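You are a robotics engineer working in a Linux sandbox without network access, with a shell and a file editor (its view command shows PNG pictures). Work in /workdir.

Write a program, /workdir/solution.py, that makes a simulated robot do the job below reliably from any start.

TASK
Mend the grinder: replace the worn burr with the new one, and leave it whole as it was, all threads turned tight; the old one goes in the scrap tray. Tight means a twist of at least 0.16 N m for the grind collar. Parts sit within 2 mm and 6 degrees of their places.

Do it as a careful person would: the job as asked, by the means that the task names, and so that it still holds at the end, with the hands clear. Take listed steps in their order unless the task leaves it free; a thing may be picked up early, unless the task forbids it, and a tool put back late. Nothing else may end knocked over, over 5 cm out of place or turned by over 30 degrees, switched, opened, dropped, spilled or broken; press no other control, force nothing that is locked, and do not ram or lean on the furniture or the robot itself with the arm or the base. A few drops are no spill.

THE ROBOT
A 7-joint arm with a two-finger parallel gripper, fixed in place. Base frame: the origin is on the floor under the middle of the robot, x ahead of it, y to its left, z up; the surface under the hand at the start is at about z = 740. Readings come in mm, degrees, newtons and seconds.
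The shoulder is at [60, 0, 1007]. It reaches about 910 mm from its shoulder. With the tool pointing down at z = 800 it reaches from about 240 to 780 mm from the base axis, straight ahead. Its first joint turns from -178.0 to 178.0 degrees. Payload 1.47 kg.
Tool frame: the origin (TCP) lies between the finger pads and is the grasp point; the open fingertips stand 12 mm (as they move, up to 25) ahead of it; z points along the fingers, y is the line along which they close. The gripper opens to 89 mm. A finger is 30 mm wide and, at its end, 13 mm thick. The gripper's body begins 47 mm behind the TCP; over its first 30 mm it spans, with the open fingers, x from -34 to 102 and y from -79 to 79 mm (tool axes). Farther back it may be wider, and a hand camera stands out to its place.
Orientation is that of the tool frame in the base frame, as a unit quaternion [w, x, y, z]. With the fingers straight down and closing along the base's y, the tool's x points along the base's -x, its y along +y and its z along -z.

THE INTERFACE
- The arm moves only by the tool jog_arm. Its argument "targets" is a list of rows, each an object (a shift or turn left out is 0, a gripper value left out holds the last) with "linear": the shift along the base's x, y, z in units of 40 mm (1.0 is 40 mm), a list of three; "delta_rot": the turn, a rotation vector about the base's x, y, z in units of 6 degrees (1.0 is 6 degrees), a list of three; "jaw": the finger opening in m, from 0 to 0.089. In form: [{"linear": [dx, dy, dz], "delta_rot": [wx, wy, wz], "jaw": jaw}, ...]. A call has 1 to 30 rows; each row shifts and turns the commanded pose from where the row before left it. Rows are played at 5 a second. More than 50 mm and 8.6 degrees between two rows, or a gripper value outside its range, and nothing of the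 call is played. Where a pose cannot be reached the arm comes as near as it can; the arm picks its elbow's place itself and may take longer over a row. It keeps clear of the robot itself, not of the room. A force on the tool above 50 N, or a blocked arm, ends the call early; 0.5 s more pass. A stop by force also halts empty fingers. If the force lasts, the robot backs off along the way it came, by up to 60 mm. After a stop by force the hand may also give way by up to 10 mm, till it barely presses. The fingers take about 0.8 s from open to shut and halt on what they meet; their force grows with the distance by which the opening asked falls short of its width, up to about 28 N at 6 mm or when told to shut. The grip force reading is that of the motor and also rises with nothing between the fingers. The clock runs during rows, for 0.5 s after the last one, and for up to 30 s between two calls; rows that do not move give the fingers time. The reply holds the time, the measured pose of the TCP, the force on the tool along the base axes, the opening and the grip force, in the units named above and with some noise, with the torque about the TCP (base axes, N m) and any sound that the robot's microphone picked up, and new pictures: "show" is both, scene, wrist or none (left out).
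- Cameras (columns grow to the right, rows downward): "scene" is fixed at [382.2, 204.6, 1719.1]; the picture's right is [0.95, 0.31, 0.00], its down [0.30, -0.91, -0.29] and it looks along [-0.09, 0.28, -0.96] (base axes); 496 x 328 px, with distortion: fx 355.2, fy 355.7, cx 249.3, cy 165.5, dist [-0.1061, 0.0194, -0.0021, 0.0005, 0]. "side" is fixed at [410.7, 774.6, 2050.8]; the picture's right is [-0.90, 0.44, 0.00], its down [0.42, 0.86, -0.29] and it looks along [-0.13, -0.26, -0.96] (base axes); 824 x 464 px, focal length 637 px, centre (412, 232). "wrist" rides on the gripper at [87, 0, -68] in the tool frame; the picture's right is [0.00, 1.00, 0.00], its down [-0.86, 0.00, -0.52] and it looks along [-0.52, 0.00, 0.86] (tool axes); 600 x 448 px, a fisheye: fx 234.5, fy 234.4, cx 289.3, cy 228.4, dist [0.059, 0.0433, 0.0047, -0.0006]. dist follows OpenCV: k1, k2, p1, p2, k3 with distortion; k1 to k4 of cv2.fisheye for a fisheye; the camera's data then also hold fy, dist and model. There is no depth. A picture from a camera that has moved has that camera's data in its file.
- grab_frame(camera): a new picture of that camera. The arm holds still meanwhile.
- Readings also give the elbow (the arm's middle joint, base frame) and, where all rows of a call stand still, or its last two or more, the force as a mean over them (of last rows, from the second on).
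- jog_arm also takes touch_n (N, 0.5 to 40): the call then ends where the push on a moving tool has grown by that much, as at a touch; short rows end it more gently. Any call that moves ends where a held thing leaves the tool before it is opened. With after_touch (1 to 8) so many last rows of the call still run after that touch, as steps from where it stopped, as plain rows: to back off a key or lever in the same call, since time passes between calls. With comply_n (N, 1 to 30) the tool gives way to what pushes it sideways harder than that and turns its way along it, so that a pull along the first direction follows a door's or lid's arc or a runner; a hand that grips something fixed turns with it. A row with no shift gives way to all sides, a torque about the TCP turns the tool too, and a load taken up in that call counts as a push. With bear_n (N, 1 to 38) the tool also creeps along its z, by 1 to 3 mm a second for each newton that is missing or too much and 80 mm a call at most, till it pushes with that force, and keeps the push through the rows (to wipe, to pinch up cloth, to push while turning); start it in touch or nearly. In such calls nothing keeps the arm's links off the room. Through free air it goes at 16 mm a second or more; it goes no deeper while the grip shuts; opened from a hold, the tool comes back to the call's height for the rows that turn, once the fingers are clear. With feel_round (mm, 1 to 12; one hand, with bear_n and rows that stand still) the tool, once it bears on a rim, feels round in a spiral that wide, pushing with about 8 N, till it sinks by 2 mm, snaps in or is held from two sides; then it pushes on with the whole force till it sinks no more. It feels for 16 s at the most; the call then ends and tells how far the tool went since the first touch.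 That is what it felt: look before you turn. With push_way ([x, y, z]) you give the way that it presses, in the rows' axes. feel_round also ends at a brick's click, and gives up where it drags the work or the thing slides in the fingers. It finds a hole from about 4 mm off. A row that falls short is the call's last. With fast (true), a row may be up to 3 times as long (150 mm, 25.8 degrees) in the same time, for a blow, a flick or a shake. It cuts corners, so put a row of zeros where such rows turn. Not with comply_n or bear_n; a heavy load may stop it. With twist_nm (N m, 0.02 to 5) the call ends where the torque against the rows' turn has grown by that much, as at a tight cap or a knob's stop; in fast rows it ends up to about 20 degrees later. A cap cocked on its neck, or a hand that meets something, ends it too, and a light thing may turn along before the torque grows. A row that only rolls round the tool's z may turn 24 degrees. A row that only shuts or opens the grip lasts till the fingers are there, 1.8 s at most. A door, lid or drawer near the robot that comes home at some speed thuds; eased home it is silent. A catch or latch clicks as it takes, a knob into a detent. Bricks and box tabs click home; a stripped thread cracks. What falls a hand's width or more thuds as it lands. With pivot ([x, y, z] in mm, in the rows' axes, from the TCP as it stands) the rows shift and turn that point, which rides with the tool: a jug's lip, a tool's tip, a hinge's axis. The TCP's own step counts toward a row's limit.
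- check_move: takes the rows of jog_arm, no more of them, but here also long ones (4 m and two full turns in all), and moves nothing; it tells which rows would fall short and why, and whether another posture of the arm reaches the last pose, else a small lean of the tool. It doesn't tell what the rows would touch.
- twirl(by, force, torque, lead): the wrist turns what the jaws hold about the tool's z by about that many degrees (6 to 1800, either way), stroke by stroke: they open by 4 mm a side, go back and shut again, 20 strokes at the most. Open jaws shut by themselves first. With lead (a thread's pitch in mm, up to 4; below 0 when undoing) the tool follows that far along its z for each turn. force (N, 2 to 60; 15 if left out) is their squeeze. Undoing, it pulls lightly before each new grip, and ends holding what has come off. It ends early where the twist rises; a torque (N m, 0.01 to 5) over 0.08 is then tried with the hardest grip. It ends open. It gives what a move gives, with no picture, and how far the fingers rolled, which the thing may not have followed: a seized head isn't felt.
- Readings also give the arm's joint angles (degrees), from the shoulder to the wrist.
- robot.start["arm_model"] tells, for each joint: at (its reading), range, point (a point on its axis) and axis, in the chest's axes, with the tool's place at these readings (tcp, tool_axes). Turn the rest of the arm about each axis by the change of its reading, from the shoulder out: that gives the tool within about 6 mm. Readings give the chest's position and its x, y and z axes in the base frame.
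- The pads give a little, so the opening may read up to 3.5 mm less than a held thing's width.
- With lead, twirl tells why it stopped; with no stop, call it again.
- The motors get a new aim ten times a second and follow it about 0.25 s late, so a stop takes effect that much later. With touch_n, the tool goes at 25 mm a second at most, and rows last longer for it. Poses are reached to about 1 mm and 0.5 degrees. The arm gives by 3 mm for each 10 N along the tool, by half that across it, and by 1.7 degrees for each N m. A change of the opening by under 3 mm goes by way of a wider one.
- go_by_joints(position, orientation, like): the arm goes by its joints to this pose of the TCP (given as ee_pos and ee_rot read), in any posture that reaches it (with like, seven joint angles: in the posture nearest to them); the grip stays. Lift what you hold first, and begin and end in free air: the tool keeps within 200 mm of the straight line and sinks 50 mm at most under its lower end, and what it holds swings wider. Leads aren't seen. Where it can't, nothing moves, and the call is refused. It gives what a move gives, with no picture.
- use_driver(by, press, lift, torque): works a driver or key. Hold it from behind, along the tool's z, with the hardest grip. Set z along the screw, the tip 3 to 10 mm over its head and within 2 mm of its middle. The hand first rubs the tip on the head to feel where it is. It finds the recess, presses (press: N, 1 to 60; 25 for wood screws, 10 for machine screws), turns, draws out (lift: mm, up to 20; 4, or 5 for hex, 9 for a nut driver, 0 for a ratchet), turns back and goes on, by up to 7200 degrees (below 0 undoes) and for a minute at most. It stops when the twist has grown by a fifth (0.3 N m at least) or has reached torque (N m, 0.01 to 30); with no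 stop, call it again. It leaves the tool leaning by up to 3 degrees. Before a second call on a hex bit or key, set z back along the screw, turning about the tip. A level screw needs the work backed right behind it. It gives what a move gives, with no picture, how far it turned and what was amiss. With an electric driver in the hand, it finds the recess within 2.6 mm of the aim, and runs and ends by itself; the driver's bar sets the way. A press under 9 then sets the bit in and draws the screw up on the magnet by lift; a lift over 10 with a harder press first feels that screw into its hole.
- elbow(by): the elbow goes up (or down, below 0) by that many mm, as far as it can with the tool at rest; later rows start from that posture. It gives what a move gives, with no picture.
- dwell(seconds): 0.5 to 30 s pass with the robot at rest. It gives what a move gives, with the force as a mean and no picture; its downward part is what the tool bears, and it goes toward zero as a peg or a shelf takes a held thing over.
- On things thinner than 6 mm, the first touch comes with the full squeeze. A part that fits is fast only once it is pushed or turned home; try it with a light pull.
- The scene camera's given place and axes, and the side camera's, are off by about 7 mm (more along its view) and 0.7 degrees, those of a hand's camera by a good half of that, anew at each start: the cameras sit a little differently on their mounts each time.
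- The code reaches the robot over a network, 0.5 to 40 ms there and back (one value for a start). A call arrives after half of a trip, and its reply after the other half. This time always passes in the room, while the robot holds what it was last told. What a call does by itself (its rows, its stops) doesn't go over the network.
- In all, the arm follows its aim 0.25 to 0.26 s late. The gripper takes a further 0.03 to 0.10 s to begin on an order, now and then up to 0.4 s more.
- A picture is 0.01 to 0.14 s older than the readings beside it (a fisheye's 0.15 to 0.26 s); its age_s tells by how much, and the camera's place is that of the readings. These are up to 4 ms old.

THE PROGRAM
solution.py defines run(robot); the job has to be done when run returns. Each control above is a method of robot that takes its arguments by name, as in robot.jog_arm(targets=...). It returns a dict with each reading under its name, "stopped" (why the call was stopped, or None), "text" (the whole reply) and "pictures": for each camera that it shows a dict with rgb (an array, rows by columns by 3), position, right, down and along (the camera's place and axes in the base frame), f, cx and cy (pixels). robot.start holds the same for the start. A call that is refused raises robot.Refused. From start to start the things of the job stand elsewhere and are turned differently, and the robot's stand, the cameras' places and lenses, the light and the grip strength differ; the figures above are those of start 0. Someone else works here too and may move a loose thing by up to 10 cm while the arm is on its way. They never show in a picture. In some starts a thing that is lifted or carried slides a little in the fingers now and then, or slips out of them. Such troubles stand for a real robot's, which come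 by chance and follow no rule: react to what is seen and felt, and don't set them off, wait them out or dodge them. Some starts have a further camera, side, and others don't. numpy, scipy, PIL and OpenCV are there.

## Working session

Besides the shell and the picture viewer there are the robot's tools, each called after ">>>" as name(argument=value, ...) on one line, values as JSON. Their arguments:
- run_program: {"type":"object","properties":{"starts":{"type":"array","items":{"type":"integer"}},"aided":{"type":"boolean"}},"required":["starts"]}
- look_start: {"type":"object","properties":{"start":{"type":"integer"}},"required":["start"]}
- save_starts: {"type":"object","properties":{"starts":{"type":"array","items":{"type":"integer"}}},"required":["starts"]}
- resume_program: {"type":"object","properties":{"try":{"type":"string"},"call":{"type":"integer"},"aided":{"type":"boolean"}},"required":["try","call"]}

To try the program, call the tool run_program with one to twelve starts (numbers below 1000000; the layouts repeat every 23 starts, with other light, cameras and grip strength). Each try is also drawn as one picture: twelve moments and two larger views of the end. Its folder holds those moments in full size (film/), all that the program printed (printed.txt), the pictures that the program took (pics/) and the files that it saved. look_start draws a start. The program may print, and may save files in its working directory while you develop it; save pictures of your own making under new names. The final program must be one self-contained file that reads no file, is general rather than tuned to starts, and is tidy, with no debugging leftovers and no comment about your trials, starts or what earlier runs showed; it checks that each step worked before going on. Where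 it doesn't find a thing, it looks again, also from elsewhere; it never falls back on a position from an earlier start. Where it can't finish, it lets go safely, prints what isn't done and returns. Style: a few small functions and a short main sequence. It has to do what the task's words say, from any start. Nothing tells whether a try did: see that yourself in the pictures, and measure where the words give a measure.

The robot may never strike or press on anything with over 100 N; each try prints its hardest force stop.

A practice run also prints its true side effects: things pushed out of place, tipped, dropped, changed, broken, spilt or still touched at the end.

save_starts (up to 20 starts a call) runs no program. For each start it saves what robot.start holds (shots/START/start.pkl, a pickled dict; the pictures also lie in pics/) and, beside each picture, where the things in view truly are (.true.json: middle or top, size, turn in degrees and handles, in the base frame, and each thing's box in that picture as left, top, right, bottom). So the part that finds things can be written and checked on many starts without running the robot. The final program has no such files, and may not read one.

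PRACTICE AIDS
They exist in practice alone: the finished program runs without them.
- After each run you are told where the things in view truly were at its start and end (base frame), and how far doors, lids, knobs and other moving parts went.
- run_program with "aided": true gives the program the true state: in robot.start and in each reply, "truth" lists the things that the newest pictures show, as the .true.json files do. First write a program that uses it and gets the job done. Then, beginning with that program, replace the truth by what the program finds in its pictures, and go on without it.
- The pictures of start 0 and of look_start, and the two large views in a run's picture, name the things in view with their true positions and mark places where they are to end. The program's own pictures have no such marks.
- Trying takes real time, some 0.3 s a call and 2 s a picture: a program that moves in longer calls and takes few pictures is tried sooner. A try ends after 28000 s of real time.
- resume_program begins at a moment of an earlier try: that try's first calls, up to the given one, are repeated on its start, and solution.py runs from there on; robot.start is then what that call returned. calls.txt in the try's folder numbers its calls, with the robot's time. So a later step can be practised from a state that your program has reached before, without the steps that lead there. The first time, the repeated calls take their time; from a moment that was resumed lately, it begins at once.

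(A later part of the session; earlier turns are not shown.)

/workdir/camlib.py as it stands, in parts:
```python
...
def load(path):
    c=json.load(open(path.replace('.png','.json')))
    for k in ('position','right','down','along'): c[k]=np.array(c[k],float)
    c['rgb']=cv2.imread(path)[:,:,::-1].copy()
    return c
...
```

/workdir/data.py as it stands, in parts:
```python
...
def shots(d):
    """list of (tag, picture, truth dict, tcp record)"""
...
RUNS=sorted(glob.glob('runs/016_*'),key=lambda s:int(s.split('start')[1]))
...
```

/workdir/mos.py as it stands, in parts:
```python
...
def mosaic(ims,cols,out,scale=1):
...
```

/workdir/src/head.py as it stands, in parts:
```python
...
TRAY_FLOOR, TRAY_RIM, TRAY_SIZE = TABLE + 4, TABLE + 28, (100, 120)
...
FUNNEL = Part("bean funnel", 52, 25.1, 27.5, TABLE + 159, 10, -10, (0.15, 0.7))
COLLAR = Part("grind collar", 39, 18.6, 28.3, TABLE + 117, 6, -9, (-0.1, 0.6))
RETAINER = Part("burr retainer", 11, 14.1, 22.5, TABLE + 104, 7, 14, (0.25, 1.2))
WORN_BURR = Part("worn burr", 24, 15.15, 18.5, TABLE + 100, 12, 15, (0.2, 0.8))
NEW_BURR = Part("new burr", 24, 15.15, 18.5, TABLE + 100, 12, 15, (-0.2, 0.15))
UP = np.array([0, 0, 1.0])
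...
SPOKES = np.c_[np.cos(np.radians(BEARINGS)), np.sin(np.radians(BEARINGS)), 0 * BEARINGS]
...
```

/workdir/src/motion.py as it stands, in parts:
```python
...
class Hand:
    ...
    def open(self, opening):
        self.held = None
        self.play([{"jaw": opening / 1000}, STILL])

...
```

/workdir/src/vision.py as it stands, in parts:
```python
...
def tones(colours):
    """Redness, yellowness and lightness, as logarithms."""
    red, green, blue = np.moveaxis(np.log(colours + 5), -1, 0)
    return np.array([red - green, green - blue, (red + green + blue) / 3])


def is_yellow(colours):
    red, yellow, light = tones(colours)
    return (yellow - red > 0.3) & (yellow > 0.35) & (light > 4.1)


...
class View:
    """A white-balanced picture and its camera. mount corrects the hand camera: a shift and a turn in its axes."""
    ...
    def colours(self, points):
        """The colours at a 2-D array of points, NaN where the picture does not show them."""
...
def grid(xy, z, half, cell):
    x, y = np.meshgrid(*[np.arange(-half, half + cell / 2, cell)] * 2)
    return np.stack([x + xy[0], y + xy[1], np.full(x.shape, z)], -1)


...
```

```bash
cd /workdir; cat src/motion.py src/job.py src/dbg.py
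```

```text
# ---------------------------------------------------------------- moving

def attitude(pose):
    return Rotation.from_euler("ZYX", pose[3:], degrees=True) * POINTING_DOWN


def easy_yaw(place):
    """The yaw that leaves the last joint in the middle of its range here; the camera is then on the outer side."""
    x, y = place[:2] - SHOULDER
    return np.degrees(np.arctan2(y, x)) - 180


def pose_for(place, offset, yaw, pitch=0):
    """The hand pose that brings the point at this offset from the TCP, in tool axes, to the place."""
    pose = np.r_[place, yaw, pitch, 0]
    pose[:3] -= attitude(pose).apply(offset)
    return pose


def rows_between(start, goal, step, turn):
    change = goal - start
    count = int(np.ceil(max(1, np.linalg.norm(change[:3]) / step, np.linalg.norm(change[3:]) / turn)))
    turns = [attitude(start + change * k / count) for k in range(count + 1)]
    return [{"linear": (change[:3] / count / 40).tolist(), "delta_rot": ((b * a.inv()).as_rotvec(degrees=True) / 6).tolist()}
            for a, b in zip(turns, turns[1:])]


def hand_outline(opening):
    """Points on the underside of the fingers, the gripper's body and the camera, in tool axes."""
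    fingers = [(x, side * (opening / 2 + out), z) for x in (-15, 0, 15) for side in (-1, 1)
               for out, z in ((0, 22), (13, 22), (24, -10), (36, -35))]
    body = [(x, y, -47) for x in (-34, 0, 34) for y in (-79, -40, 0, 40, 79)]
    camera = [(x, y, -47) for x in (60, 85, 110) for y in (-28, 0, 28)]
    return np.array(fingers + body + camera)


class Hand:
    """Moves the tool to absolute poses by keeping track of the pose that the arm was last told."""

    def __init__(self, robot):
        self.robot, self.reply = robot, robot.start
        self.aim, self.doubt = self.pose, 1.0
        self.held = None

    @property
    def pose(self):
        w, x, y, z = self.reply["ee_rot"]
        place = np.array(self.reply["ee_pos"])
        angles = (Rotation.from_quat([x, y, z, w]) * POINTING_DOWN.inv()).as_euler("ZYX", degrees=True)
        angles[0] += 360 * round((easy_yaw(place) - self.reply["joint angles"][6] - angles[0]) / 360)
        return np.r_[place, angles]

    def can_reach(self, *poses):
        rows = [row for a, b in zip((self.aim, *poses), poses) for row in rows_between(a, b, 400, 90)]
        return "would fall short" not in self.robot.check_move(targets=rows)

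    def play(self, rows, **options):
        for first in range(0, len(rows), 30):
            self.reply = self.robot.jog_arm(targets=rows[first:first + 30], **options)
            if self.reply["stopped"] or "out of reach" in self.reply["text"]:
                return False
        return True

    def move(self, goal=None, z=None, yaw=None, step=40, turn=8, rest=0, loaded=False, **options):
        """Goes straight to the goal, or to that height or yaw. Tells whether it got there without a stop."""
        start, goal = self.aim, np.array(self.aim if goal is None else goal)
        goal[2:4] = goal[2] if z is None else z, goal[3] if yaw is None else yaw
        arrived = self.play(rows_between(start, goal, step, turn) + [STILL] * rest, **options)
        if not arrived or "bear_n" in options:
            self.aim, self.doubt = self.pose, 0.5
        elif loaded:
            self.aim = goal
        else:
            scatter = (0.35 + min(np.linalg.norm(goal - start), 40) / 40) ** 2
            weight = self.doubt / (self.doubt + scatter)
            self.aim, self.doubt = goal + weight * (self.pose - goal), self.doubt * (1 - weight) + 0.01
        if self.held and self.reply["width"] < 2 * self.held.radius - 8:
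            part, self.held = self.held, None
            raise Trouble(f"the {part.name} slipped out of the fingers")
        return arrived

    def centre_on(self, goal):
        for _ in range(6):
            self.move(goal)
            if apart(self.pose, goal) < 0.45:
                break

    def open(self, opening):
        self.held = None
        self.play([{"jaw": opening / 1000}, STILL])

    def close_on(self, part):
        self.play([{"jaw": 0}, STILL, STILL])
        require(abs(self.reply["width"] - 2 * part.radius) < 4, f"the fingers missed the {part.name}")
        self.held = part


# ---------------------------------------------------------------- the job

class Bench:
    """Knows where things are, and looks for them."""

    def __init__(self, robot):
        self.robot, self.hand = robot, Hand(robot)
        self.mount = np.zeros(6)
        self.axis = self.map = self.tray = None
        self.places = {}
        self.facing = {}  # each part's turn from the way it sits in the grinder
        self.slots = 0.0

    def safe_height(self):
        """The TCP's height at which the fingers, and what they hold, pass over everything."""
        top = max([HOLDER_TOP] + [place[2] for place in self.places.values()])
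        held = self.hand.held
        return top + max(40, held.height + held.grip + 16 if held else 0)

    def travel(self, pose):
        """Goes over the pose, or to it if it is high enough."""
        hand, height = self.hand, self.safe_height()
        if hand.aim[2] < height - 3:
            hand.move(z=height)
        if apart(hand.aim, pose) > 2 or abs(hand.aim[3:] - pose[3:]).max() > 1 or pose[2] > hand.aim[2]:
            require(hand.move(pose, z=max(height, pose[2]), step=30), "the hand's way is blocked or out of reach")

    def picture(self):
        self.hand.play([STILL] * 2)
        return {**self.robot.grab_frame(camera="wrist")["pictures"]["wrist"], "tcp": self.hand.pose[:3]}

    def look(self, pose=None):
        if pose is not None:
            self.travel(pose)
        return View(self.picture(), self.mount)

    def look_down_on(self, place, turn=0):
        """A view with the camera straight over the place, or as near to it as the arm reaches."""
        over = np.r_[pulled_in(place, 760), self.safe_height()]
        poses = (pose_for(over, (CAMERA_REACH, 0, 0), easy_yaw(over) + turn + more) for more in (0, 45, -45, 90, -90))
        pose = next((pose for pose in poses if self.hand.can_reach(pose)), None)
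        require(pose is not None, "a place to look at is out of reach")
        return self.look(pose)

    def pictures_round(self, place, height, turns, offset=0):
        pictures = []
        for turn in turns:
            pose = pose_for(np.r_[place[:2], height], (offset, 0, 0), easy_yaw(place) + turn)
            pose[:2] = pulled_in(pose, 620 if height > 1000 else 690)
            self.travel(pose)
            pictures.append(self.picture())
        return pictures

    def find_grinder(self):
        """Finds the funnel, and learns from its rim how the hand camera sits."""
        home = self.hand.pose
        views = [View(picture) for picture in self.robot.start["pictures"].values()]
        for swing in (0, -30, 30, -60, 60):
            for guess in funnel_guesses(views):
                high = self.pictures_round(guess, TABLE + 310, (0,))
                seen = find_bore(View(high[0]), FUNNEL, guess, 45)
                if seen is not None and self.learn_grinder(seen, high):
                    return
            lookout = SHOULDER + Rotation.from_euler("z", swing, degrees=True).apply(np.r_[pulled_in(home, 500) - SHOULDER, 0])[:2]
            views = [View(picture) for picture in self.pictures_round(lookout, TABLE + 340, (-70, 70))]
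            views.append(View(self.robot.grab_frame(camera="scene")["pictures"]["scene"]))
        raise Trouble("the grinder is not to be seen")

    def learn_grinder(self, seen, high):
        guess = at_height(View(high[0]).origin, seen, FUNNEL.seat)
        high = high + self.pictures_round(guess, TABLE + 310, (-110, 110))
        if any(find_bore(View(picture), FUNNEL, guess, 22) is None for picture in high):
            return False
        low = self.pictures_round(guess, FUNNEL.seat + 40, (110, 0, -110))
        over = self.pictures_round(guess, FUNNEL.seat + 50, (-60, 60), CAMERA_REACH)
        self.mount, self.axis = calibrate(high + low + over, guess)
        for part in (FUNNEL, COLLAR, RETAINER, WORN_BURR):
            self.places[part], self.facing[part] = np.r_[self.axis[:2], part.seat], 0.0
        self.survey(high)
        return True

    def survey(self, pictures=None):
        pictures = pictures or self.pictures_round(self.axis, TABLE + 310, (-110, 0, 110))
        views = [View(picture, self.mount) for picture in pictures]
        self.map = TableMap(views, self.axis)
        trays = [find_tray(view, self.axis, 450)[0] for view in views]
        self.tray = next((tray for tray in trays if tray is not None), self.tray)

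    def lookouts(self, part):
        """Where to look for a part: where it was, then at each thing on the table that is not accounted for."""
        near = self.places.get(part)
        if near is not None:
            yield near
            self.survey()
        for again in (False, True):
            if again:
                self.survey()
            known = [place for other, place in self.places.items() if other is not part] + [self.axis]
            things = [thing for thing in self.map.things if min(apart(thing, place) for place in known) > 35]
            things.sort(key=lambda thing: apart(thing, self.axis if near is None else near))
            yield from things[:6]
            yield self.axis

    def spot(self, view, part, near, reach):
        """The part's place in a view from above, on the grinder or on the table, or None."""
        searches = [(np.r_[near[:2], TABLE + part.height], reach)]
        if apart(near, self.axis) < 70:
            searches[:0] = [(np.r_[self.axis[:2], part.seat + rise], 14) for rise in (0, 10, 20)]
        found = (find_face(view, part, *search) for search in searches)
        return next((place for place in found if place is not None), None)

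    def find(self, part):
        for near in self.lookouts(part):
            view = self.look_down_on(near)
            place = self.spot(view, part, near, 130)
            if place is not None and apart(place, view.origin) > 5:
                view = self.look_down_on(place)
                place = self.spot(view, part, place, 12)
            if place is not None:
                self.places[part] = place
                if part is NEW_BURR:
                    lugs = bright_pair(view, np.r_[place[:2], place[2] - 14], np.linspace(21, 22.6, 5))[0]
                    self.facing[part] = lugs - self.slots
                return place
        raise Trouble(f"the {part.name} is not to be found")

    def look_at_tray(self):
        """Finds the tray afresh; tells whether something rusty lies in it."""
        for attempt in range(5):
            if self.tray is None or attempt == 3:
                self.survey()
            if self.tray is not None:
                self.tray, whole, rust = find_tray(self.look_down_on(self.tray), self.tray, 200)
                if whole and apart(self.tray, self.hand.pose[:3] + attitude(self.hand.pose).apply([CAMERA_REACH, 0, 0])) < 30:
                    return rust > 250
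        raise Trouble("the scrap tray is not to be found")

    def room(self, pose, opening, part):
        """The least distance between the hand at this pose and the things about it, other than the part."""
        points = pose[:3] + attitude(pose).apply(hand_outline(opening))
        posts = [(place, other.radius) for other, place in self.places.items() if other is not part]
        posts += [(np.r_[self.axis[:2], HOLDER_TOP], 32), (np.r_[self.axis[:2], HOLDER_TOP - 15], 48)]
        if self.tray is not None and apart(pose, self.tray) > 45:
            posts.append((self.tray, 72))
        gaps = [np.maximum(apart(points, top) - radius, points[:, 2] - top[2]) for top, radius in posts]
        return np.min(gaps + [self.map.tall_distance(points) + 0.25 * (points[:, 2] - TABLE)])

    def roomiest(self, pose_at, opening, part, wanted_yaw, pitches):
        """Of the poses pose_at(yaw, pitch), a reachable one with room about it, near to the wanted yaw."""
        easy = easy_yaw(pose_at(wanted_yaw, 0))
        yaws = [yaw for yaw in wanted_yaw + np.arange(-300, 301, 15) if abs(yaw - easy) < 150]
        poses = [pose_at(yaw, pitch) for yaw in yaws for pitch in pitches]
        poses.sort(key=lambda pose: abs(pose[3] - wanted_yaw) / 40 + abs(pose[4]) / 2 - min(self.room(pose, opening, part), 22))
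        for pose in poses:
            if self.hand.can_reach(np.r_[pose[:2], self.safe_height(), pose[3:]], pose):
                return pose
        raise Trouble(f"the place for the {part.name} is out of reach")

    def free_spots(self):
        """Bare places on the table, nearest to the grinder first."""
        points = self.map.points[::5, ::5]
        free = (self.map.room[::5, ::5] > 65) & (apart(points, self.axis) > 130) & (apart(points, SHOULDER) < 660)
        for place, gap in [(place, 95) for place in self.places.values()] + [(self.tray, 135)]:
            free &= place is None or apart(points, place) > gap
        return sorted(points[free], key=lambda point: apart(point, self.axis))


def pulled_in(place, limit):
    """The level position of the place, brought within that distance of the shoulder."""
    return SHOULDER + (place[:2] - SHOULDER) * min(1, limit / apart(place, SHOULDER))


def opening_for(part):
    return 2 * part.radius + 20


def grip_pose(part, place, yaw, pitch):
    """The pose that has the pads on the part's axis, with the fingertips as low as when they point down."""
    pads = place + UP * (part.grip - 16 + 15 * abs(np.sin(np.radians(pitch))))
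    return pose_for(pads, (0, 0, 16), yaw, pitch)


class Mender(Bench):
    """Handles the parts."""

    offset = None  # the held part's place, in tool axes

    def on_grinder(self, part):
        return self.places[part][2] > HOLDER_TOP - 8

    def approach(self, part, turn=0):
        """Hovers over the part, takes its exact place from a second view and gives the pose to grip it in."""
        place = self.find(part)
        if self.on_grinder(part):
            pose = grip_pose(part, place, easy_yaw(place) + turn, 0)
        else:
            pose = self.roomiest(lambda yaw, pitch: grip_pose(part, np.r_[place[:2], max(place[2], TABLE + part.height)], yaw, pitch),
                                 opening_for(part), part, easy_yaw(place), (0, 8, -8, 16, -16))
        self.hand.open(opening_for(part))
        self.travel(pose)
        require(self.hand.move(pose, z=pose[2] + 45, touch_n=6), f"something is in the way of the {part.name}")
        view = self.look()
        seen = find_bore(view, part, place, 10)
        require(seen is not None, f"the {part.name} is no longer where it was")
        line = np.array([at_height(view.origin, seen, z) for z in
                         (TABLE + part.height, part.seat, *np.arange(place[2] - 12, place[2] + 12, 0.5))])
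        misses = apart(line, place)
        require(misses.min() < 2, f"the {part.name} has moved")
        self.places[part] = line[misses[:2].argmin() if misses[:2].min() < 1.6 else misses.argmin()]
        return grip_pose(part, self.places[part], *pose[3:5])

    def grasp(self, part, pose):
        hand = self.hand
        require(hand.move(pose, z=pose[2] + 2, step=5, touch_n=6), f"something is in the way of the {part.name}")
        hand.centre_on(pose)
        hand.close_on(part)
        self.offset = attitude(hand.pose).inv().apply(self.places[part] - hand.pose[:3]) * (1, 0, 1)

    def pick_up(self, part):
        hand = self.hand
        self.grasp(part, self.approach(part, -140 if part is COLLAR else 0))
        if part is COLLAR and self.on_grinder(part):
            self.unscrew()
        self.facing[part] -= hand.pose[3]
        del self.places[part]
        require(hand.move(z=hand.aim[2] + 26, step=5, loaded=True, touch_n=15), f"the {part.name} is stuck")

    def held_place(self):
        pose = self.hand.pose
        return pose[:3] + attitude(pose).apply(self.offset)

    def check_grip(self):
        """Looks at the held part and allows for its having slid in the fingers."""
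        view, expected = self.look(), self.held_place()
        seen = find_bore(view, self.hand.held, expected, 14)
        require(seen is not None, f"the {self.hand.held.name} is askew in the fingers")
        line = np.array([at_height(view.origin, seen, z) for z in expected[2] + np.arange(-15, 3, 0.2)])
        sunk = line[apart(line, expected).argmin()]
        if np.linalg.norm(sunk - seen) < 3:
            seen = np.r_[expected[:2], sunk[2]]
        if np.linalg.norm(seen - expected) > 1.5:
            self.offset = attitude(self.hand.pose).inv().apply(seen - self.hand.pose[:3]) * (1, 0, 1)

    def release(self, opening):
        part = self.hand.held
        self.places[part] = self.held_place()
        self.facing[part] += self.hand.pose[3]
        self.hand.open(opening)
        self.hand.move(z=self.hand.aim[2] + 30, step=8)

    def set_down(self, pose, opening):
        """Lowers the held part until it stands, and lets go."""
        hand, part = self.hand, self.hand.held
        self.travel(pose)
        hand.move(pose, z=pose[2] + 55)
        hand.move(pose, z=pose[2] + 12, step=5, touch_n=4) and hand.move(pose, z=pose[2] - 8, step=3, touch_n=3)
        require(hand.pose[2] < pose[2] + 14, f"something is under the {part.name}")
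        self.release(opening)

    def park(self):
        hand, part = self.hand, self.hand.held
        for spot in self.free_spots()[:60:3]:
            easy = easy_yaw(spot)
            poses = [pose_for(spot + UP * part.height, self.offset, yaw, hand.aim[4]) for yaw in
                     (np.clip(hand.aim[3], easy - 140, easy + 140), easy, easy + 70, easy - 70)]
            for pose in poses:
                if self.room(pose, opening_for(part), part) > 15 and hand.can_reach(np.r_[pose[:2], self.safe_height(), pose[3:]], pose):
                    return self.set_down(pose, opening_for(part))
        raise Trouble(f"there is no free place for the {part.name}")

    def insert(self):
        """Lowers the held part into the grinder the way round that it sat, and lets go."""
        hand, part = self.hand, self.hand.held
        period, easy = 180 if part is NEW_BURR else 360, easy_yaw(self.axis)
        yaw = easy + np.clip((-self.facing[part] - easy + period / 2) % period - period / 2, -150, 150)
        seat, pitch = np.r_[self.axis[:2], part.seat + THREAD_LENGTH * (part is COLLAR)], hand.aim[4]
        self.travel(pose_for(seat, self.offset, yaw, pitch))
        for attempt in range(4):
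            self.check_grip()
            pose = pose_for(seat, self.offset, yaw, pitch)
            above = pose + np.r_[UP, 0, 0, 0] * (part.entry + 4)
            if hand.move(above, step=5, touch_n=4):
                hand.centre_on(above)
                hand.move(pose, z=pose[2] - 4, step=2.5, touch_n=4)
            if hand.pose[2] < pose[2] + 2.2:
                return self.release(opening_for(part))
            hand.move(z=hand.aim[2] + 8, step=4)
        raise Trouble(f"the {part.name} does not go in")

    def regrip(self, yaw, z):
        """Takes a fresh hold of the collar at that yaw."""
        hand = self.hand
        if abs(hand.aim[3] - yaw) > 10:
            hand.open(2 * COLLAR.radius + 12)
            hand.move(yaw=yaw, turn=22)
            hand.centre_on(np.r_[self.axis[:2], z, yaw, 0, 0])
            hand.close_on(COLLAR)

    def turn_collar(self, by, turn, twist):
        """Turns the gripped collar, following its thread. Tells whether it went all the way."""
        hand, before = self.hand, self.hand.aim
        done = hand.move(z=before[2] + THREAD_PITCH * by / 360, yaw=before[3] + by, turn=turn, rest=2, loaded=True, twist_nm=twist)
        self.facing[COLLAR] += hand.aim[3] - before[3]
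        return done

    def unscrew(self):
        hand, height = self.hand, self.hand.aim[2]
        for stroke in range(7):
            self.regrip(easy_yaw(self.axis) - 140, height)
            require(self.turn_collar(280, 12, 0.9), "the grind collar will not turn")
            height = hand.aim[2]
            hand.move(z=height + 3, step=1.5, rest=2, loaded=True)
            if hand.reply["mean force"][2] > -4:
                return
            hand.move(z=height, loaded=True)
        raise Trouble("the grind collar does not come off")

    def tighten(self):
        hand, start = self.hand, easy_yaw(self.axis) + 140
        self.grasp(COLLAR, self.approach(COLLAR, 140))
        for half_stroke in range(16):
            if hand.aim[3] < start - 200:
                self.regrip(start, hand.aim[2])
            if not self.turn_collar(-135, 6, 0.15) or hand.reply["torque"][2] > 0.13:
                break
        for nudge in range(14):
            if hand.reply["torque"][2] > TIGHT:
                break
            self.turn_collar(-2.5, 6, 0.3)
        twist = hand.reply["torque"][2]
        hand.open(opening_for(COLLAR))
        require(twist > TIGHT, "the grind collar does not get tight")

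    def let_go(self):
        """Frees the hand after a trouble, and raises it."""
        hand, part = self.hand, self.hand.held
        if part and part not in self.places:
            try:
                return self.park()
            except Trouble:
                pass
        for part in [part for part in self.facing if part not in self.places]:
            self.places[part] = self.held_place()
        if hand.reply["width"] > 20:
            hand.open(min(89, hand.reply["width"] + 12))
        hand.move(z=max(hand.aim[2], self.safe_height()), step=10, touch_n=15)

    # The steps. Each one looks at how things stand, so it can be tried again after a trouble.

    def take_off(self, part):
        if self.on_grinder(part) and self.find(part)[2] > HOLDER_TOP - 8:
            self.pick_up(part)
            self.park()
            self.find(part)
        require(not self.on_grinder(part), f"the {part.name} is still on the grinder")

    def scrap_worn_burr(self):
        if not self.look_at_tray():
            self.pick_up(WORN_BURR)
            self.look_at_tray()
            place = np.r_[self.tray[:2], TRAY_FLOOR + WORN_BURR.height]
            pose = self.roomiest(lambda yaw, pitch: pose_for(place, self.offset, yaw, pitch), 46, WORN_BURR, self.hand.aim[3], (0, 8, -8))
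            self.set_down(pose, 46)
            require(self.look_at_tray(), "the worn burr is not in the tray")
        self.places.pop(WORN_BURR, None), self.facing.pop(WORN_BURR, None)

    def find_slots(self):
        view = self.look_down_on(self.axis)
        self.slots, contrast = bright_pair(view, np.r_[self.axis[:2], HOLDER_TOP], np.linspace(19, 20.5, 5))
        require(contrast > 15, "the burr holder's slots do not show")

    def sits(self, part, height):
        self.approach(part)
        place = self.places[part]
        return apart(place, self.axis) < 1.8 and abs(place[2] - height) < 2

    def put_on(self, part):
        self.pick_up(part)
        self.insert()
        if part is COLLAR:
            self.tighten()
        require(self.sits(part, part.seat), f"the {part.name} does not sit right")

    def insist(self, step, *arguments):
        for attempts_left in range(5, -1, -1):
            try:
                return step(*arguments)
            except Trouble:
                self.let_go()
                if not attempts_left:
                    raise


def run(robot):
    mender = Mender(robot)
    steps = [("find the grinder", mender.find_grinder),
             ("find the new burr", mender.find, NEW_BURR),
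             *[(f"take off the {part.name}", mender.take_off, part) for part in (FUNNEL, COLLAR, RETAINER)],
             ("scrap the worn burr", mender.scrap_worn_burr),
             ("find the slots for the burr", mender.find_slots),
             *[(f"put on the {part.name}", mender.put_on, part) for part in (NEW_BURR, RETAINER, COLLAR, FUNNEL)]]
    for number, (_, *step) in enumerate(steps):
        try:
            mender.insist(*step)
        except Trouble as trouble:
            print(f"Stopped, as {trouble}. Not done: {', '.join(name for name, *_ in steps[number:])}.")
            return
    mender.hand.move(z=TABLE + 260)
    print("The grinder is mended.")


# ---------------------------------------------------------------- practice wrapper
import json as _json, time as _time, traceback as _tb
_LOG = None
TRUTH = {}
def log(*a):
    print(*a, file=_LOG); _LOG.flush()
class Spy:
    def __init__(s, robot):
        s._r, s.start, s.Refused, s.n = robot, robot.start, robot.Refused, 0
        s._truth(robot.start)
    def _truth(s, r):
        if r.get('pictures') and r.get('truth'):
            for t in r['truth']:
                if 'centre' in t: TRUTH[t['name']] = dict(t, call=s.n)
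            with open('truth.jsonl', 'a') as f:
                f.write(_json.dumps(dict(call=s.n, pos=r.get('ee_pos'), rot=r.get('ee_rot'), width=r.get('width'), truth=r['truth'])) + '\n')
    def __getattr__(s, name):
        fn = getattr(s._r, name)
        def call(**kw):
            s.n += 1
            r = fn(**kw); s._truth(r)
            opts = {k: v for k, v in kw.items() if k != 'targets'}
            head = f"#{s.n} {name} n={len(kw.get('targets', []))} {opts if opts else ''}"
            if name == 'jog_arm':
                w, x, y, z = r['ee_rot']
                a = (Rotation.from_quat([x, y, z, w]) * POINTING_DOWN.inv()).as_euler('ZYX', degrees=True)
                head += f" t={r['clock']:.1f} p={r['ee_pos']} a={a.round(1).tolist()} j7={r['joint angles'][6]} F={r.get('mean force', r['ft_force'])} T={r['torque']} w={r['width']} {(r['stopped'] or '')[:60]}"
            log(head)
            known = ('clock', 'ee_pos', 'ee_rot', 'ft_force', 'torque', 'width', 'grip_force', 'joint angles', 'elbow', 'chest', 'joints allow', 'mean force', 'stopped')
            for l in r.get('text', '').split('\n'):
                if l and not l.startswith(known): log('      |', l[:300])
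            return r
        return call
_run = run
def run(robot):
    global _LOG
    _LOG = open('log.txt', 'w'); t0 = _time.process_time()
    try:
        if 'instrument' in globals(): instrument()
        _run(Spy(robot))
    except Exception:
        log(_tb.format_exc()); print('CRASH', _tb.format_exc()[-400:])
    log('cpu', round(_time.process_time() - t0, 1))
```

```bash
cd /workdir; cat data.py t9.py mos.py; cat shots/0/pics/000_scene.true.json | head -c 2500; ls runs | tail -20; cat src/x1.py
```

```text
import json, glob, re, numpy as np, cv2
from camlib import load
def shots(d):
    """list of (tag, picture, truth dict, tcp record)"""
    tags=[(int(l.split()[1]),' '.join(l.split()[2:-1])) for l in open(d+'/log.txt') if l.startswith('SHOT')]
    fs=sorted(glob.glob(d+'/pics/*_wrist.png'))[2:]
    tr={}
    for l in open(d+'/truth.jsonl'):
        j=json.loads(l); tr[j['call']]=j
    out=[]
    for (n,tag),f,p in zip(tags,fs,poses(d)):
        j=tr.get(n,{'truth':[]})
        c=load(f); c['file']=f; c['tcp']=p[:3]; c['pose']=p
        out.append((tag,c,{t['name']:t for t in j['truth'] if 'centre' in t},j))
    return out
RUNS=sorted(glob.glob('runs/016_*'),key=lambda s:int(s.split('start')[1]))
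import ast
def poses(d):
    P=[]
    for l in open(d+'/log.txt'):
        if 'jog_arm' in l: last=l
        if l.startswith('SHOT'):
            P.append(np.r_[ast.literal_eval(re.search(r'p=(\[.*?\])',last)[1]),ast.literal_eval(re.search(r'a=(\[.*?\])',last)[1])])
    return P
exec(open('src/head.py').read()+open('src/vision.py').read())
from data import *; import pickle, collections,sys,time
np.set_printoptions(suppress=True,linewidth=200,precision=2)
P={p.name:p for p in (FUNNEL,COLLAR,RETAINER,WORN_BURR,NEW_BURR)}
st=collections.defaultdict(list); M={}
for d in RUNS:
    S=shots(d); last={}; G=np.array([*S[0][2]['bean funnel']['centre'][:2],899.]); t0=time.time()
    m,c=calibrate([s[1] for s in S[:8]],G+(3,3,0)); M[d]=m
    tm=TableMap([View(s[1],m) for s in S[:3]],c); B=np.array(S[10][2]['new burr']['centre'])
    th=sorted([t for t in tm.things if apart(t,G)>35],key=lambda t:apart(t,G))
    out=[d[-7:],(c-G)[:2],'things',len(th),'burr rank',np.argmin([apart(t,B) for t in th]),round(min(apart(t,B) for t in th)),round(time.time()-t0,1)]
    for k,(t,c,T,_) in enumerate(S):
        last.update(T); name=' '.join(t.split()[1:]); kind=t.split()[0]; v=View(c,m)
        if t=='over worn': name='worn burr'; kind='overG'
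        if t in('burr850','burr900','burr960'): name='new burr'
        if t=='tray' or t=='over worn burr':
            x=np.array(last['scrap tray']['centre']); r=find_tray(v,x,200); out+=[(r[0]-x)[:2].round(),r[1],r[2]]
        if t=='holder': st['slots',''].append(bright_pair(v,np.r_[G[:2],HOLDER_TOP],np.linspace(19,20.5,5))+(0,))
        if name not in P: continue
        x=last[name]; p=np.array([*x['centre'][:2],x['foot_top_z'][1]],float)
        if kind in('hover','around','held'): q=find_bore(v,P[name],p+(3,3,0),12)
        else:
            q=find_face(v,P[name],p+(20,20,0),130)
            for o in P.values():
                for z in ({TABLE+o.height}|({o.seat,o.seat+10,o.seat+20} if apart(p,G)<70 else set())):
                    f=find_face(v,o,np.r_[p[:2],z],130 if z<800 else 14)
                    if f is not None and (o.name not in last or apart(f,np.array(last[o.name]['centre']))>5): out+=['FALSE',t,o.name,f]
        if q is None: out+=['MISS',t]; continue
        if name=='new burr' and kind[:4]=='burr':
            a,r=bright_pair(v,np.r_[q[:2],q[2]-14],np.linspace(21,22.6,5)); st['lugs',kind].append([(a-x['yaw']+90)%180-90,r,apart(q,v.origin)])
        Rz=Rotation.from_euler('z',-c['pose'][3],degrees=True); st[name,kind].append(Rz.apply(q-p))
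    print(*out)
pickle.dump(M,open('mounts.pkl','wb'))
for k in sorted(st):
    a=np.array(st[k]); print(k[0][:10].ljust(10),k[1].ljust(8),a.mean(0),a.std(0),a.min(0),a.max(0))
import cv2,numpy as np,sys,pickle
def mosaic(ims,cols,out,scale=1):
    h=max(i.shape[0] for i in ims); w=max(i.shape[1] for i in ims)
    rows=(len(ims)+cols-1)//cols
    M=np.zeros((rows*h,cols*w,3),np.uint8)
    for k,i in enumerate(ims):
        M[k//cols*h:k//cols*h+i.shape[0],k%cols*w:k%cols*w+i.shape[1]]=i
    if scale!=1: M=cv2.resize(M,None,fx=scale,fy=scale,interpolation=cv2.INTER_CUBIC if scale>1 else cv2.INTER_AREA)
    cv2.imwrite(out,M)
{"time_s": 0.0, "things": [{"name": "new burr", "centre": [371.0, 433.0, 752.0], "size": [46.0, 37.0, 24.0], "yaw": -114.0, "tilt": 0, "foot_top_z": [740.0, 764.0], "box": [265, 180, 279, 195]}, {"name": "bean funnel", "centre": [220.0, 530.0, 873.0], "size": [55.0, 55.0, 52.0], "yaw": 0.0, "tilt": 0, "foot_top_z": [847.0, 899.0], "box": [218, 110, 241, 135]}, {"name": "grind collar", "centre": [220.0, 530.0, 837.0], "size": [57.0, 57.0, 39.0], "yaw": 0.0, "tilt": 0, "foot_top_z": [818.0, 857.0], "box": [219, 125, 241, 142]}, {"name": "worn burr", "centre": [220.0, 530.0, 828.0], "size": [46.0, 37.0, 24.0], "yaw": 0.0, "tilt": 0, "foot_top_z": [816.0, 840.0], "box": [225, 124, 235, 130]}, {"name": "scrap tray", "top": [375.0, 561.0, 744.0], "size": [114.0, 94.0], "yaw": 26.0}, {"name": "grinder leaflet", "centre": [257.0, 782.0, 873.0], "size": [420.0, 193.0, 265.0], "yaw": 2.0, "tilt": 0, "foot_top_z": [740.0, 1005.0], "box": [196, -8, 365, 117]}]}015_start17
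015_start2
015_start20
015_start22
015_start3
015_start5
015_start7
015_start8
016_start10
016_start13
016_start14
016_start15
016_start18
016_start19
016_start21
016_start24
016_start26
016_start4
016_start6
016_start9

PARTS = {'bean funnel': (847, 42, 76, 52), 'grind collar': (818, 30, 76, 39), 'burr retainer': (833, 25, 64, 11), 'worn burr': (816, 39, 56, 24), 'new burr': (816, 39, 56, 24)}
def at(name): return np.array(TRUTH[name]['centre'][:2])
def cam_off(yaw): return -87 * np.array([np.cos(np.radians(yaw)), np.sin(np.radians(yaw))])
def shot(h, tag, *a, **k):
    ok = h.move(*a, rest=2, **k); h.robot.grab_frame(camera='wrist'); log('SHOT', h.robot.n, tag, ok)
def over(h, tag, p, z, yaw=None):
    yaw = easy_yaw(p) if yaw is None else yaw
    shot(h, tag, p - cam_off(yaw), z, yaw, 0)
def take(h, name, p, foot, yaw):
    h.move(p, max(h.aim[2], 900), yaw, 0, jaw=PARTS[name][2])
    shot(h, 'hover ' + name, p, foot + PARTS[name][1] + 45)
    h.move(p, foot + PARTS[name][1] + 3); h.centre_on(p, z=foot + PARTS[name][1])
    shot(h, 'around ' + name)
    h.jaw(0); h.holding = True
def park(h, name, p, floor=740):
    h.move(z=h.aim[2] + 30, step=5, loaded=True)
    shot(h, 'held ' + name, z=865 + PARTS[name][1])
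    h.move(p, yaw=easy_yaw(p)); h.move(z=floor + PARTS[name][1] + 10)
    h.move(z=floor + PARTS[name][1] - 6, step=3, touch_n=3)
    h.jaw(PARTS[name][2]); h.move(z=900)
    over(h, 'over ' + name, p, 900)
def run(robot):
    h = Hand(robot)
    for cam in ('scene', 'wrist'): robot.grab_frame(camera=cam)
    G = at('bean funnel'); n = easy_yaw(G); G1 = G + (5, -4)
    r = robot.check_move(targets=rows_between(h.aim, np.array([900, 500, 800, n, 0, 0.]), 4000, 180)); log(r.keys())
    r = robot.check_move(targets=rows_between(h.aim, np.array([-120, 370, 770, -60, 0, 0.]), 4000, 180))
    r = robot.check_move(targets=rows_between(h.aim, np.array([*G, 1040, n, 0, 0.]), 4000, 180)); log({k: v for k, v in r.items() if k != 'text'})
    h.move(G1, max(h.aim[2], 1050), n, 0)
    for d in (0, -110, 110): shot(h, 'high', G1, 1050, n + d, turn=20)
    for d in (110, 0, -110): shot(h, 'low', G1, 935, n + d, turn=20)
    for d in (-60, 60): over(h, 'lowover', G1, 950, n + d)
    h.move(z=960)
    B = at('new burr'); T = at('scrap tray')
    over(h, 'tray', T, 960); over(h, 'burr960', B, 960); over(h, 'burr900', B, 900)
    h.move(z=950)
    spots = {'bean funnel': G + (-230, 30), 'grind collar': G + (-140, -70), 'burr retainer': G + (130, -130)}
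    try:
        h.move(G, 950)
        take(h, 'bean funnel', G, 847, n)
        def spot(name):
            best = None
            for a in range(0, 360, 15):
                for rr in (140, 170, 200, 230):
                    p = G + rr * np.array([np.cos(np.radians(a)), np.sin(np.radians(a))])
                    if not (-140 < p[1] - G[1] < 20) or p[1] < 400 and p[0] < 20 or np.linalg.norm(p - SHOULDER) > 660: continue
                    if np.linalg.norm(p - T) < 150 or any(np.linalg.norm(p - q) < 95 for q in used): continue
                    if best is None or rr < best[0]: best = (rr, p)
            used.append(best[1]); return best[1]
        used = [B]
        park(h, 'bean funnel', spot('f'))
        take(h, 'grind collar', G, 818, n - 140)
        for k in range(4):
            if k:
                h.jaw(68); h.move(yaw=n - 140, turn=22); h.centre_on(G); h.jaw(0); h.holding = True
            h.move(z=h.aim[2] + 1.5 * 280 / 360, yaw=n + 140, turn=14, loaded=True, twist_nm=0.8)
        park(h, 'grind collar', spot('c'))
        take(h, 'burr retainer', G, 833, n); park(h, 'burr retainer', spot('r'))
        over(h, 'over worn', G, 900)
        take(h, 'worn burr', G, 816, n)
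        v = T - SHOULDER; T2 = T - v / np.linalg.norm(v) * max(0, np.linalg.norm(v) - 700)
        park(h, 'worn burr', T2, 744)
        over(h, 'holder', G, 880); over(h, 'holder', G, 900, n + 70)
        h.move(z=1000); shot(h, 'survey', G, 1000, n)
        h.move(z=900)
        yaw = easy_yaw(B); away = np.degrees(np.arctan2(*(G - B)[::-1]))
        yaw = away + 360 * round((yaw - away) / 360); yaw = np.clip(yaw, easy_yaw(B) - 120, easy_yaw(B) + 120)
        if np.linalg.norm(B - G) > 170 or B[1] > G[1] + 20: yaw = easy_yaw(B) if B[1] < G[1] + 20 else easy_yaw(B) + 150
        over(h, 'burr850', at('new burr'), 850, yaw); h.move(z=900)
        take(h, 'new burr', at('new burr'), 740, yaw)
        h.move(z=h.aim[2] + 30, step=5, loaded=True)
        shot(h, 'held new burr', z=900); shot(h, 'held new burr', G, 890, n)
    except Slipped:
        log('SLIP'); print('slip')
        h.jaw(89); shot(h, 'slip', z=980); robot.grab_frame(camera='scene')
```

View /workdir/start0/pics/000_wrist.png

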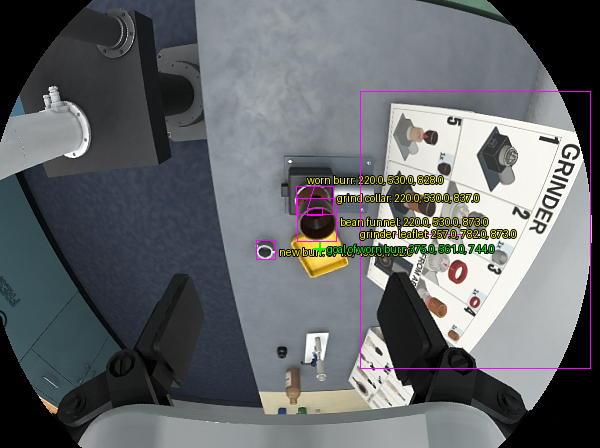

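```bash
cd /workdir; ls v | head -80; ls runs | head -30
```

```text
a.png
b.png
scene_a.png
wrist_a.png
003_start0
004_start0
005_start0
006_start0
007_start0
008_start0
009_start0
010_start0
011_start0
012_start0
013_start0
014_start0
015_start1
015_start11
015_start12
015_start16
015_start17
015_start2
015_start20
015_start22
015_start3
015_start5
015_start7
015_start8
016_start10
016_start13
016_start14
016_start15
016_start18
016_start19
```

```bash
cd /workdir; cat > lf.py <<'E'
exec(open('src/head.py').read()+open('src/vision.py').read())
from data import *
S=shots(RUNS[0])
for t,c,T,_ in S[:3]: print(t,c['file'])
print(S[0][2]['grinder leaflet'])
L=S[0][2]['grinder leaflet']; cx,cy,_=L['centre']; yaw=np.radians(L['yaw'])
u=np.array([np.cos(yaw),np.sin(yaw),0]); w=np.array([-np.sin(yaw),np.cos(yaw),0])
a=np.radians(67); up=w*np.cos(a)+UP*np.sin(a)
o=np.array([cx,cy,873.])-w*40
X,Y=np.meshgrid(np.arange(-230,230,.5),np.arange(170,-170,-.5))
P=o+X[...,None]*u+Y[...,None]*up
ims=[np.nan_to_num(View(s[1]).colours(P)).clip(0,255).astype(np.uint8)[...,::-1] for s in S[:2]]
cv2.imwrite('v/a.png',np.vstack(ims))
E
python3 lf.py
```

```text
high runs/016_start4/pics/008_wrist.png
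high runs/016_start4/pics/011_wrist.png
high runs/016_start4/pics/013_wrist.png
{'name': 'grinder leaflet', 'centre': [106.0, 857.0, 873.0], 'size': [420.0, 193.0, 265.0], 'yaw': -9.0, 'tilt': 0, 'foot_top_z': [740.0, 1005.0]}
```

View /workdir/v/a.png

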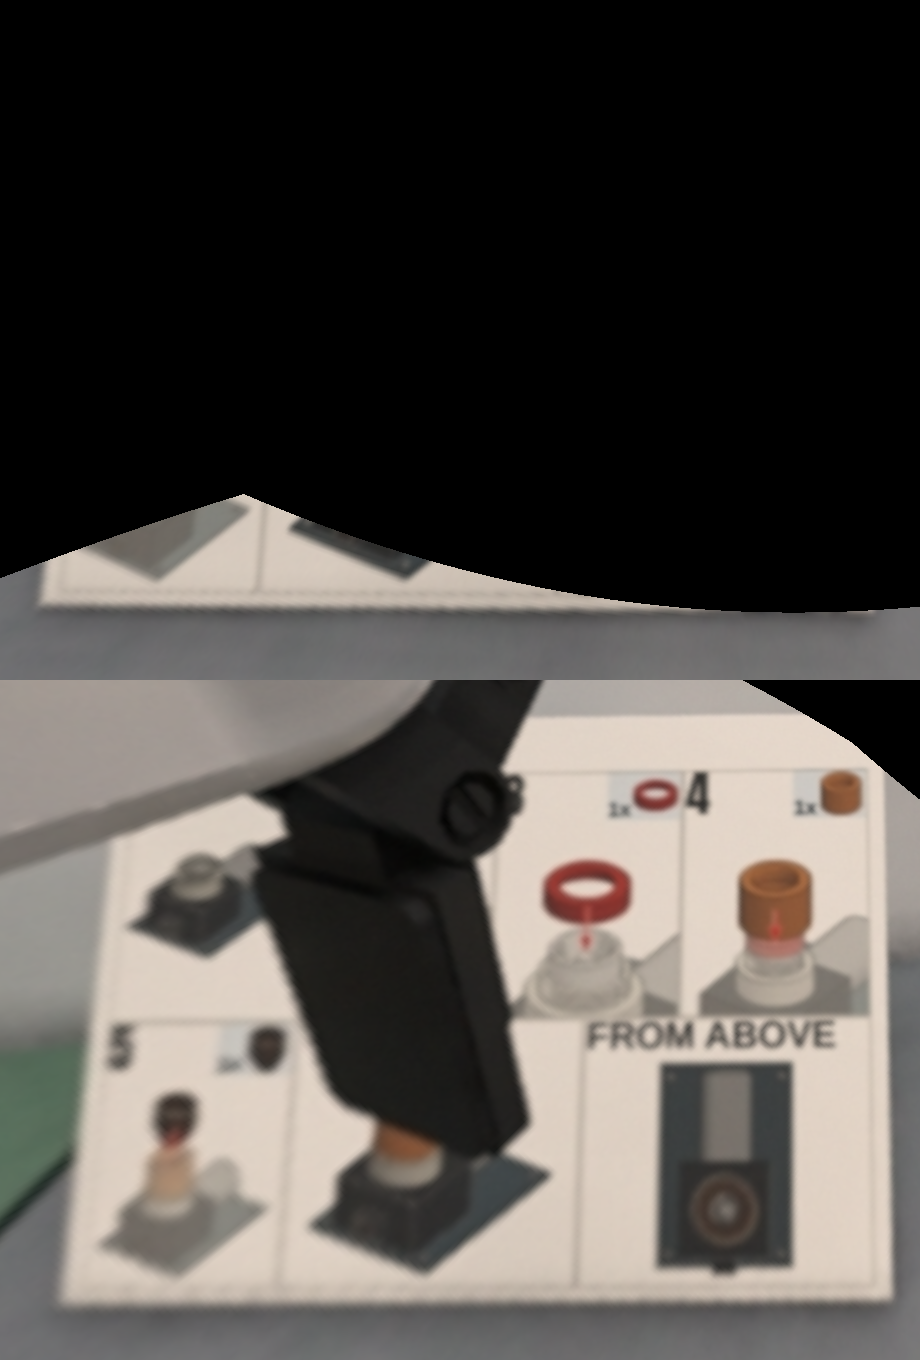

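```bash
cd /workdir; cat > t10.py <<'E'
exec(open('src/head.py').read()+open('src/vision.py').read())
from data import *; import pickle; from mos import mosaic
M=pickle.load(open('mounts.pkl','rb')); ims=[]
for d in RUNS:
    S=shots(d); last={}
    for t,c,T,_ in S:
        last.update(T)
        if t in('tray','over worn burr'):
            v=View(c,M[d]); x=np.array(last['scrap tray']['centre'],float)
            ims.append(np.nan_to_num(v.colours(grid(x,TRAY_RIM,80,1.0))).clip(0,255).astype(np.uint8)[...,::-1])
mosaic(ims,6,'v/a.png',1)
ims=[]
for d in RUNS[:6]:
    S=shots(d)
    for t,c,T,_ in S:
        if t.startswith('held'): ims.append(c['rgb'][130:330,190:390,::-1])
    while len(ims)%6: ims.append(ims[-1]*0)
mosaic(ims,6,'v/b.png',1)
E
python3 t10.py
```

```text
(no output)
```

View /workdir/v/a.png

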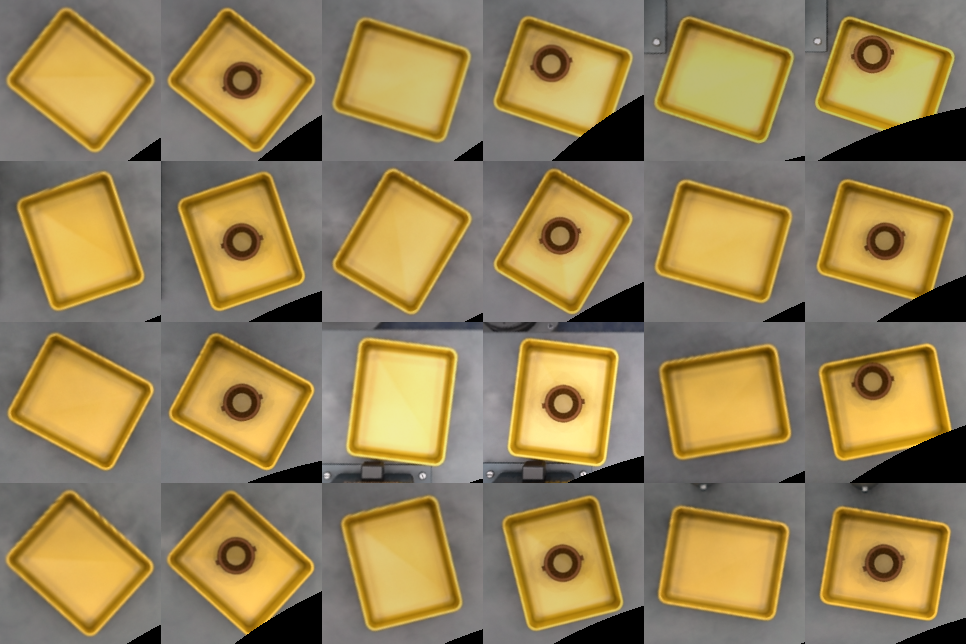

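View /workdir/v/b.png

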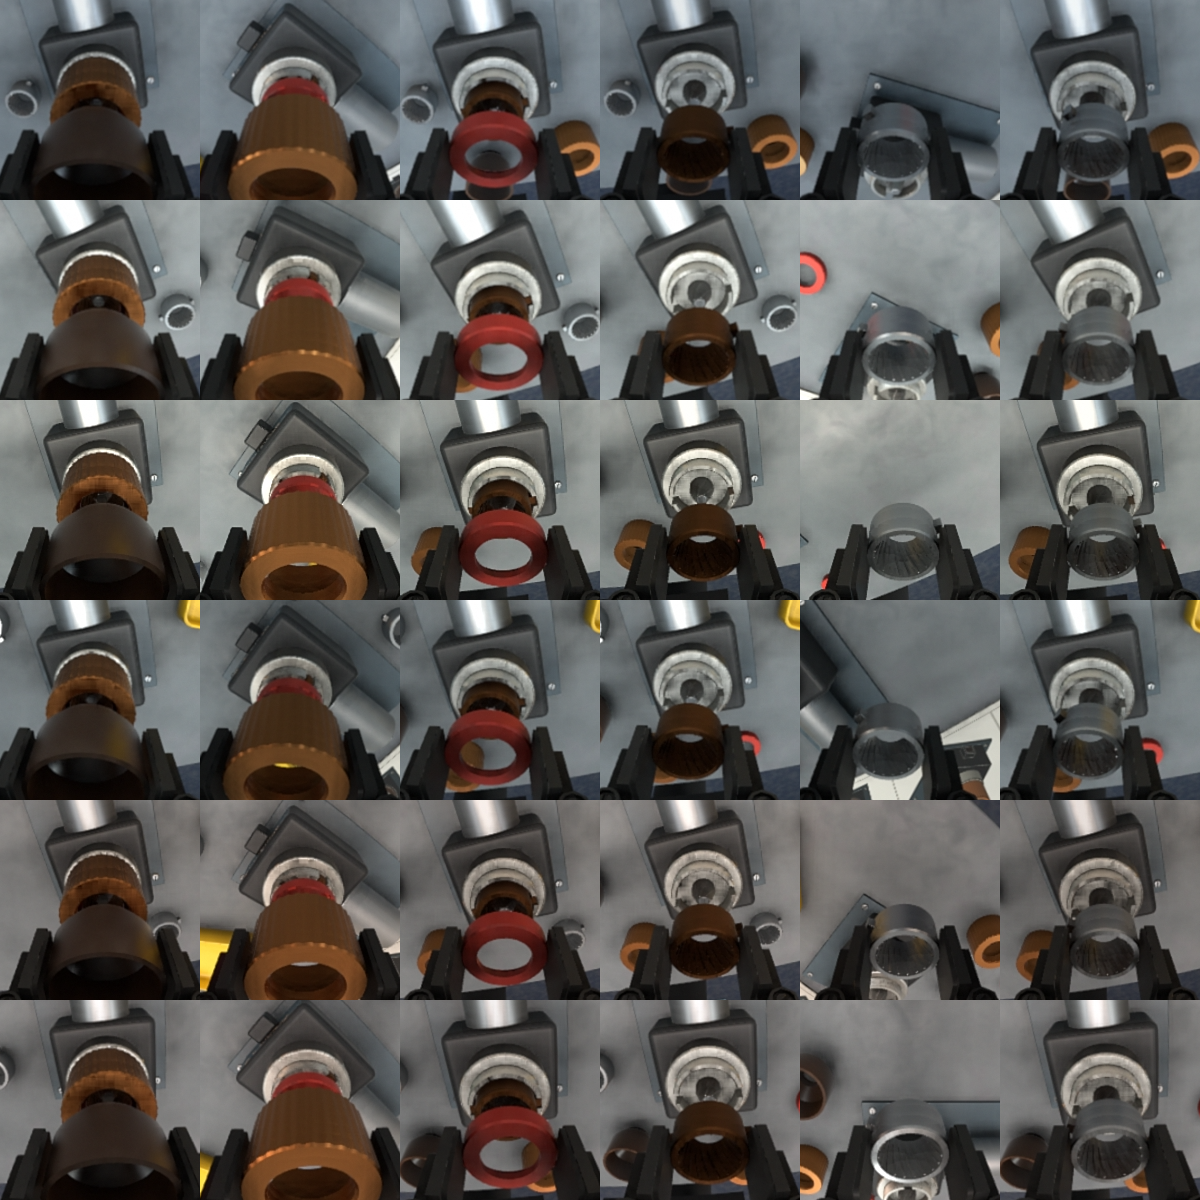

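```bash
cd /workdir; cat > t11.py <<'E'
exec(open('src/head.py').read()+open('src/vision.py').read())
from data import *; import pickle; from mos import mosaic
np.set_printoptions(suppress=True,linewidth=200,precision=2)
P={p.name:p for p in (FUNNEL,COLLAR,RETAINER,WORN_BURR,NEW_BURR)}
M=pickle.load(open('mounts.pkl','rb')); rows={}
tr=[]
for d in RUNS:
    S=shots(d); last={}
    for t,c,T,_ in S:
        last.update(T); name=' '.join(t.split()[1:]); v=View(c,M[d])
        if t in('tray','over worn burr'):
            x=np.array(last['scrap tray']['centre'],float); col=v.colours(grid(x,TRAY_RIM,80,2.0)); y=is_yellow(col); ins=ndimage.binary_fill_holes(y)
            g=np.nanmedian(col[y],0); tr.append([t[:4]]+[int(4*np.sum(ins&(col[...,1]<k*g[1]))) for k in (.25,.3,.35,.4)])
        if t=='over worn': name='worn burr'
        elif t=='burr900': name='new burr'
        elif not t.startswith('over') or name=='worn burr': continue
        x=last[name]; p=np.array([*x['centre'][:2],x['foot_top_z'][1]],float)
        rows.setdefault(name,[]).append(np.nan_to_num(v.colours(grid(p,p[2],40,.8))).clip(0,255).astype(np.uint8)[...,::-1])
        part=P[name]; radii=np.arange(part.bore+1,part.radius-1,.2); col=v.colours(p+SPOKES[:,None]*radii[:,None]); 
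        if name=='grind collar': print(name,np.median(col,(0,1)).round(),np.percentile(tones(col),(5,50,95),axis=(1,2)).T.ravel())
print(tr)
ims=[]
for k in rows: ims+=(rows[k]+[rows[k][0]*0]*12)[:12]
mosaic(ims,12,'v/a.png',1)
E
python3 t11.py
```

```text
grind collar [251. 238. 207.] [0.04 0.06 0.11 0.1  0.13 0.3  5.36 5.46 5.48]
grind collar [217. 207. 204.] [ 0.05  0.05  0.09 -0.01  0.01  0.1   5.27  5.37  5.38]
grind collar [211. 204. 211.] [ 0.03  0.03  0.04 -0.05 -0.03  0.06  5.33  5.36  5.37]
grind collar [262. 248. 206.] [0.05 0.05 0.17 0.11 0.17 0.37 5.33 5.49 5.52]
grind collar [242. 225. 217.] [ 0.06  0.07  0.12 -0.03  0.03  0.08  5.38  5.45  5.48]
grind collar [274. 268. 224.] [-0.01  0.02  0.07  0.12  0.17  0.27  5.49  5.56  5.6 ]
grind collar [286. 251. 179.] [0.06 0.13 0.2  0.21 0.33 0.39 5.38 5.48 5.56]
grind collar [253. 241. 236.] [ 0.05  0.05  0.07 -0.02  0.02  0.15  5.46  5.51  5.53]
grind collar [268. 259. 209.] [0.03 0.03 0.15 0.04 0.2  0.31 5.22 5.52 5.58]
grind collar [259. 230. 187.] [0.12 0.12 0.17 0.14 0.2  0.37 5.34 5.43 5.45]
grind collar [234. 223. 206.] [0.04 0.04 0.08 0.03 0.07 0.23 5.34 5.42 5.44]
grind collar [253. 218. 171.] [0.14 0.14 0.16 0.1  0.23 0.38 5.3  5.38 5.42]
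[['tray', 0, 0, 0, 8], ['over', 236, 364, 424, 492], ['tray', 0, 0, 0, 36], ['over', 224, 372, 432, 524], ['tray', 0, 12, 36, 100], ['over', 332, 440, 504, 596], ['tray', 0, 0, 8, 32], ['over', 312, 388, 436, 512], ['tray', 0, 0, 12, 40], ['over', 308, 380, 448, 532], ['tray', 0, 0, 4, 32], ['over', 356, 396, 460, 544], ['tray', 0, 0, 24, 52], ['over', 368, 420, 476, 588], ['tray', 0, 0, 4, 12], ['over', 332, 388, 452, 532], ['tray', 0, 0, 20, 80], ['over', 328, 392, 496, 708], ['tray', 0, 0, 12, 40], ['over', 228, 348, 416, 504], ['tray', 0, 0, 16, 48], ['over', 276, 376, 460, 524], ['tray', 0, 0, 4, 32], ['over', 284, 412, 456, 584]]
```

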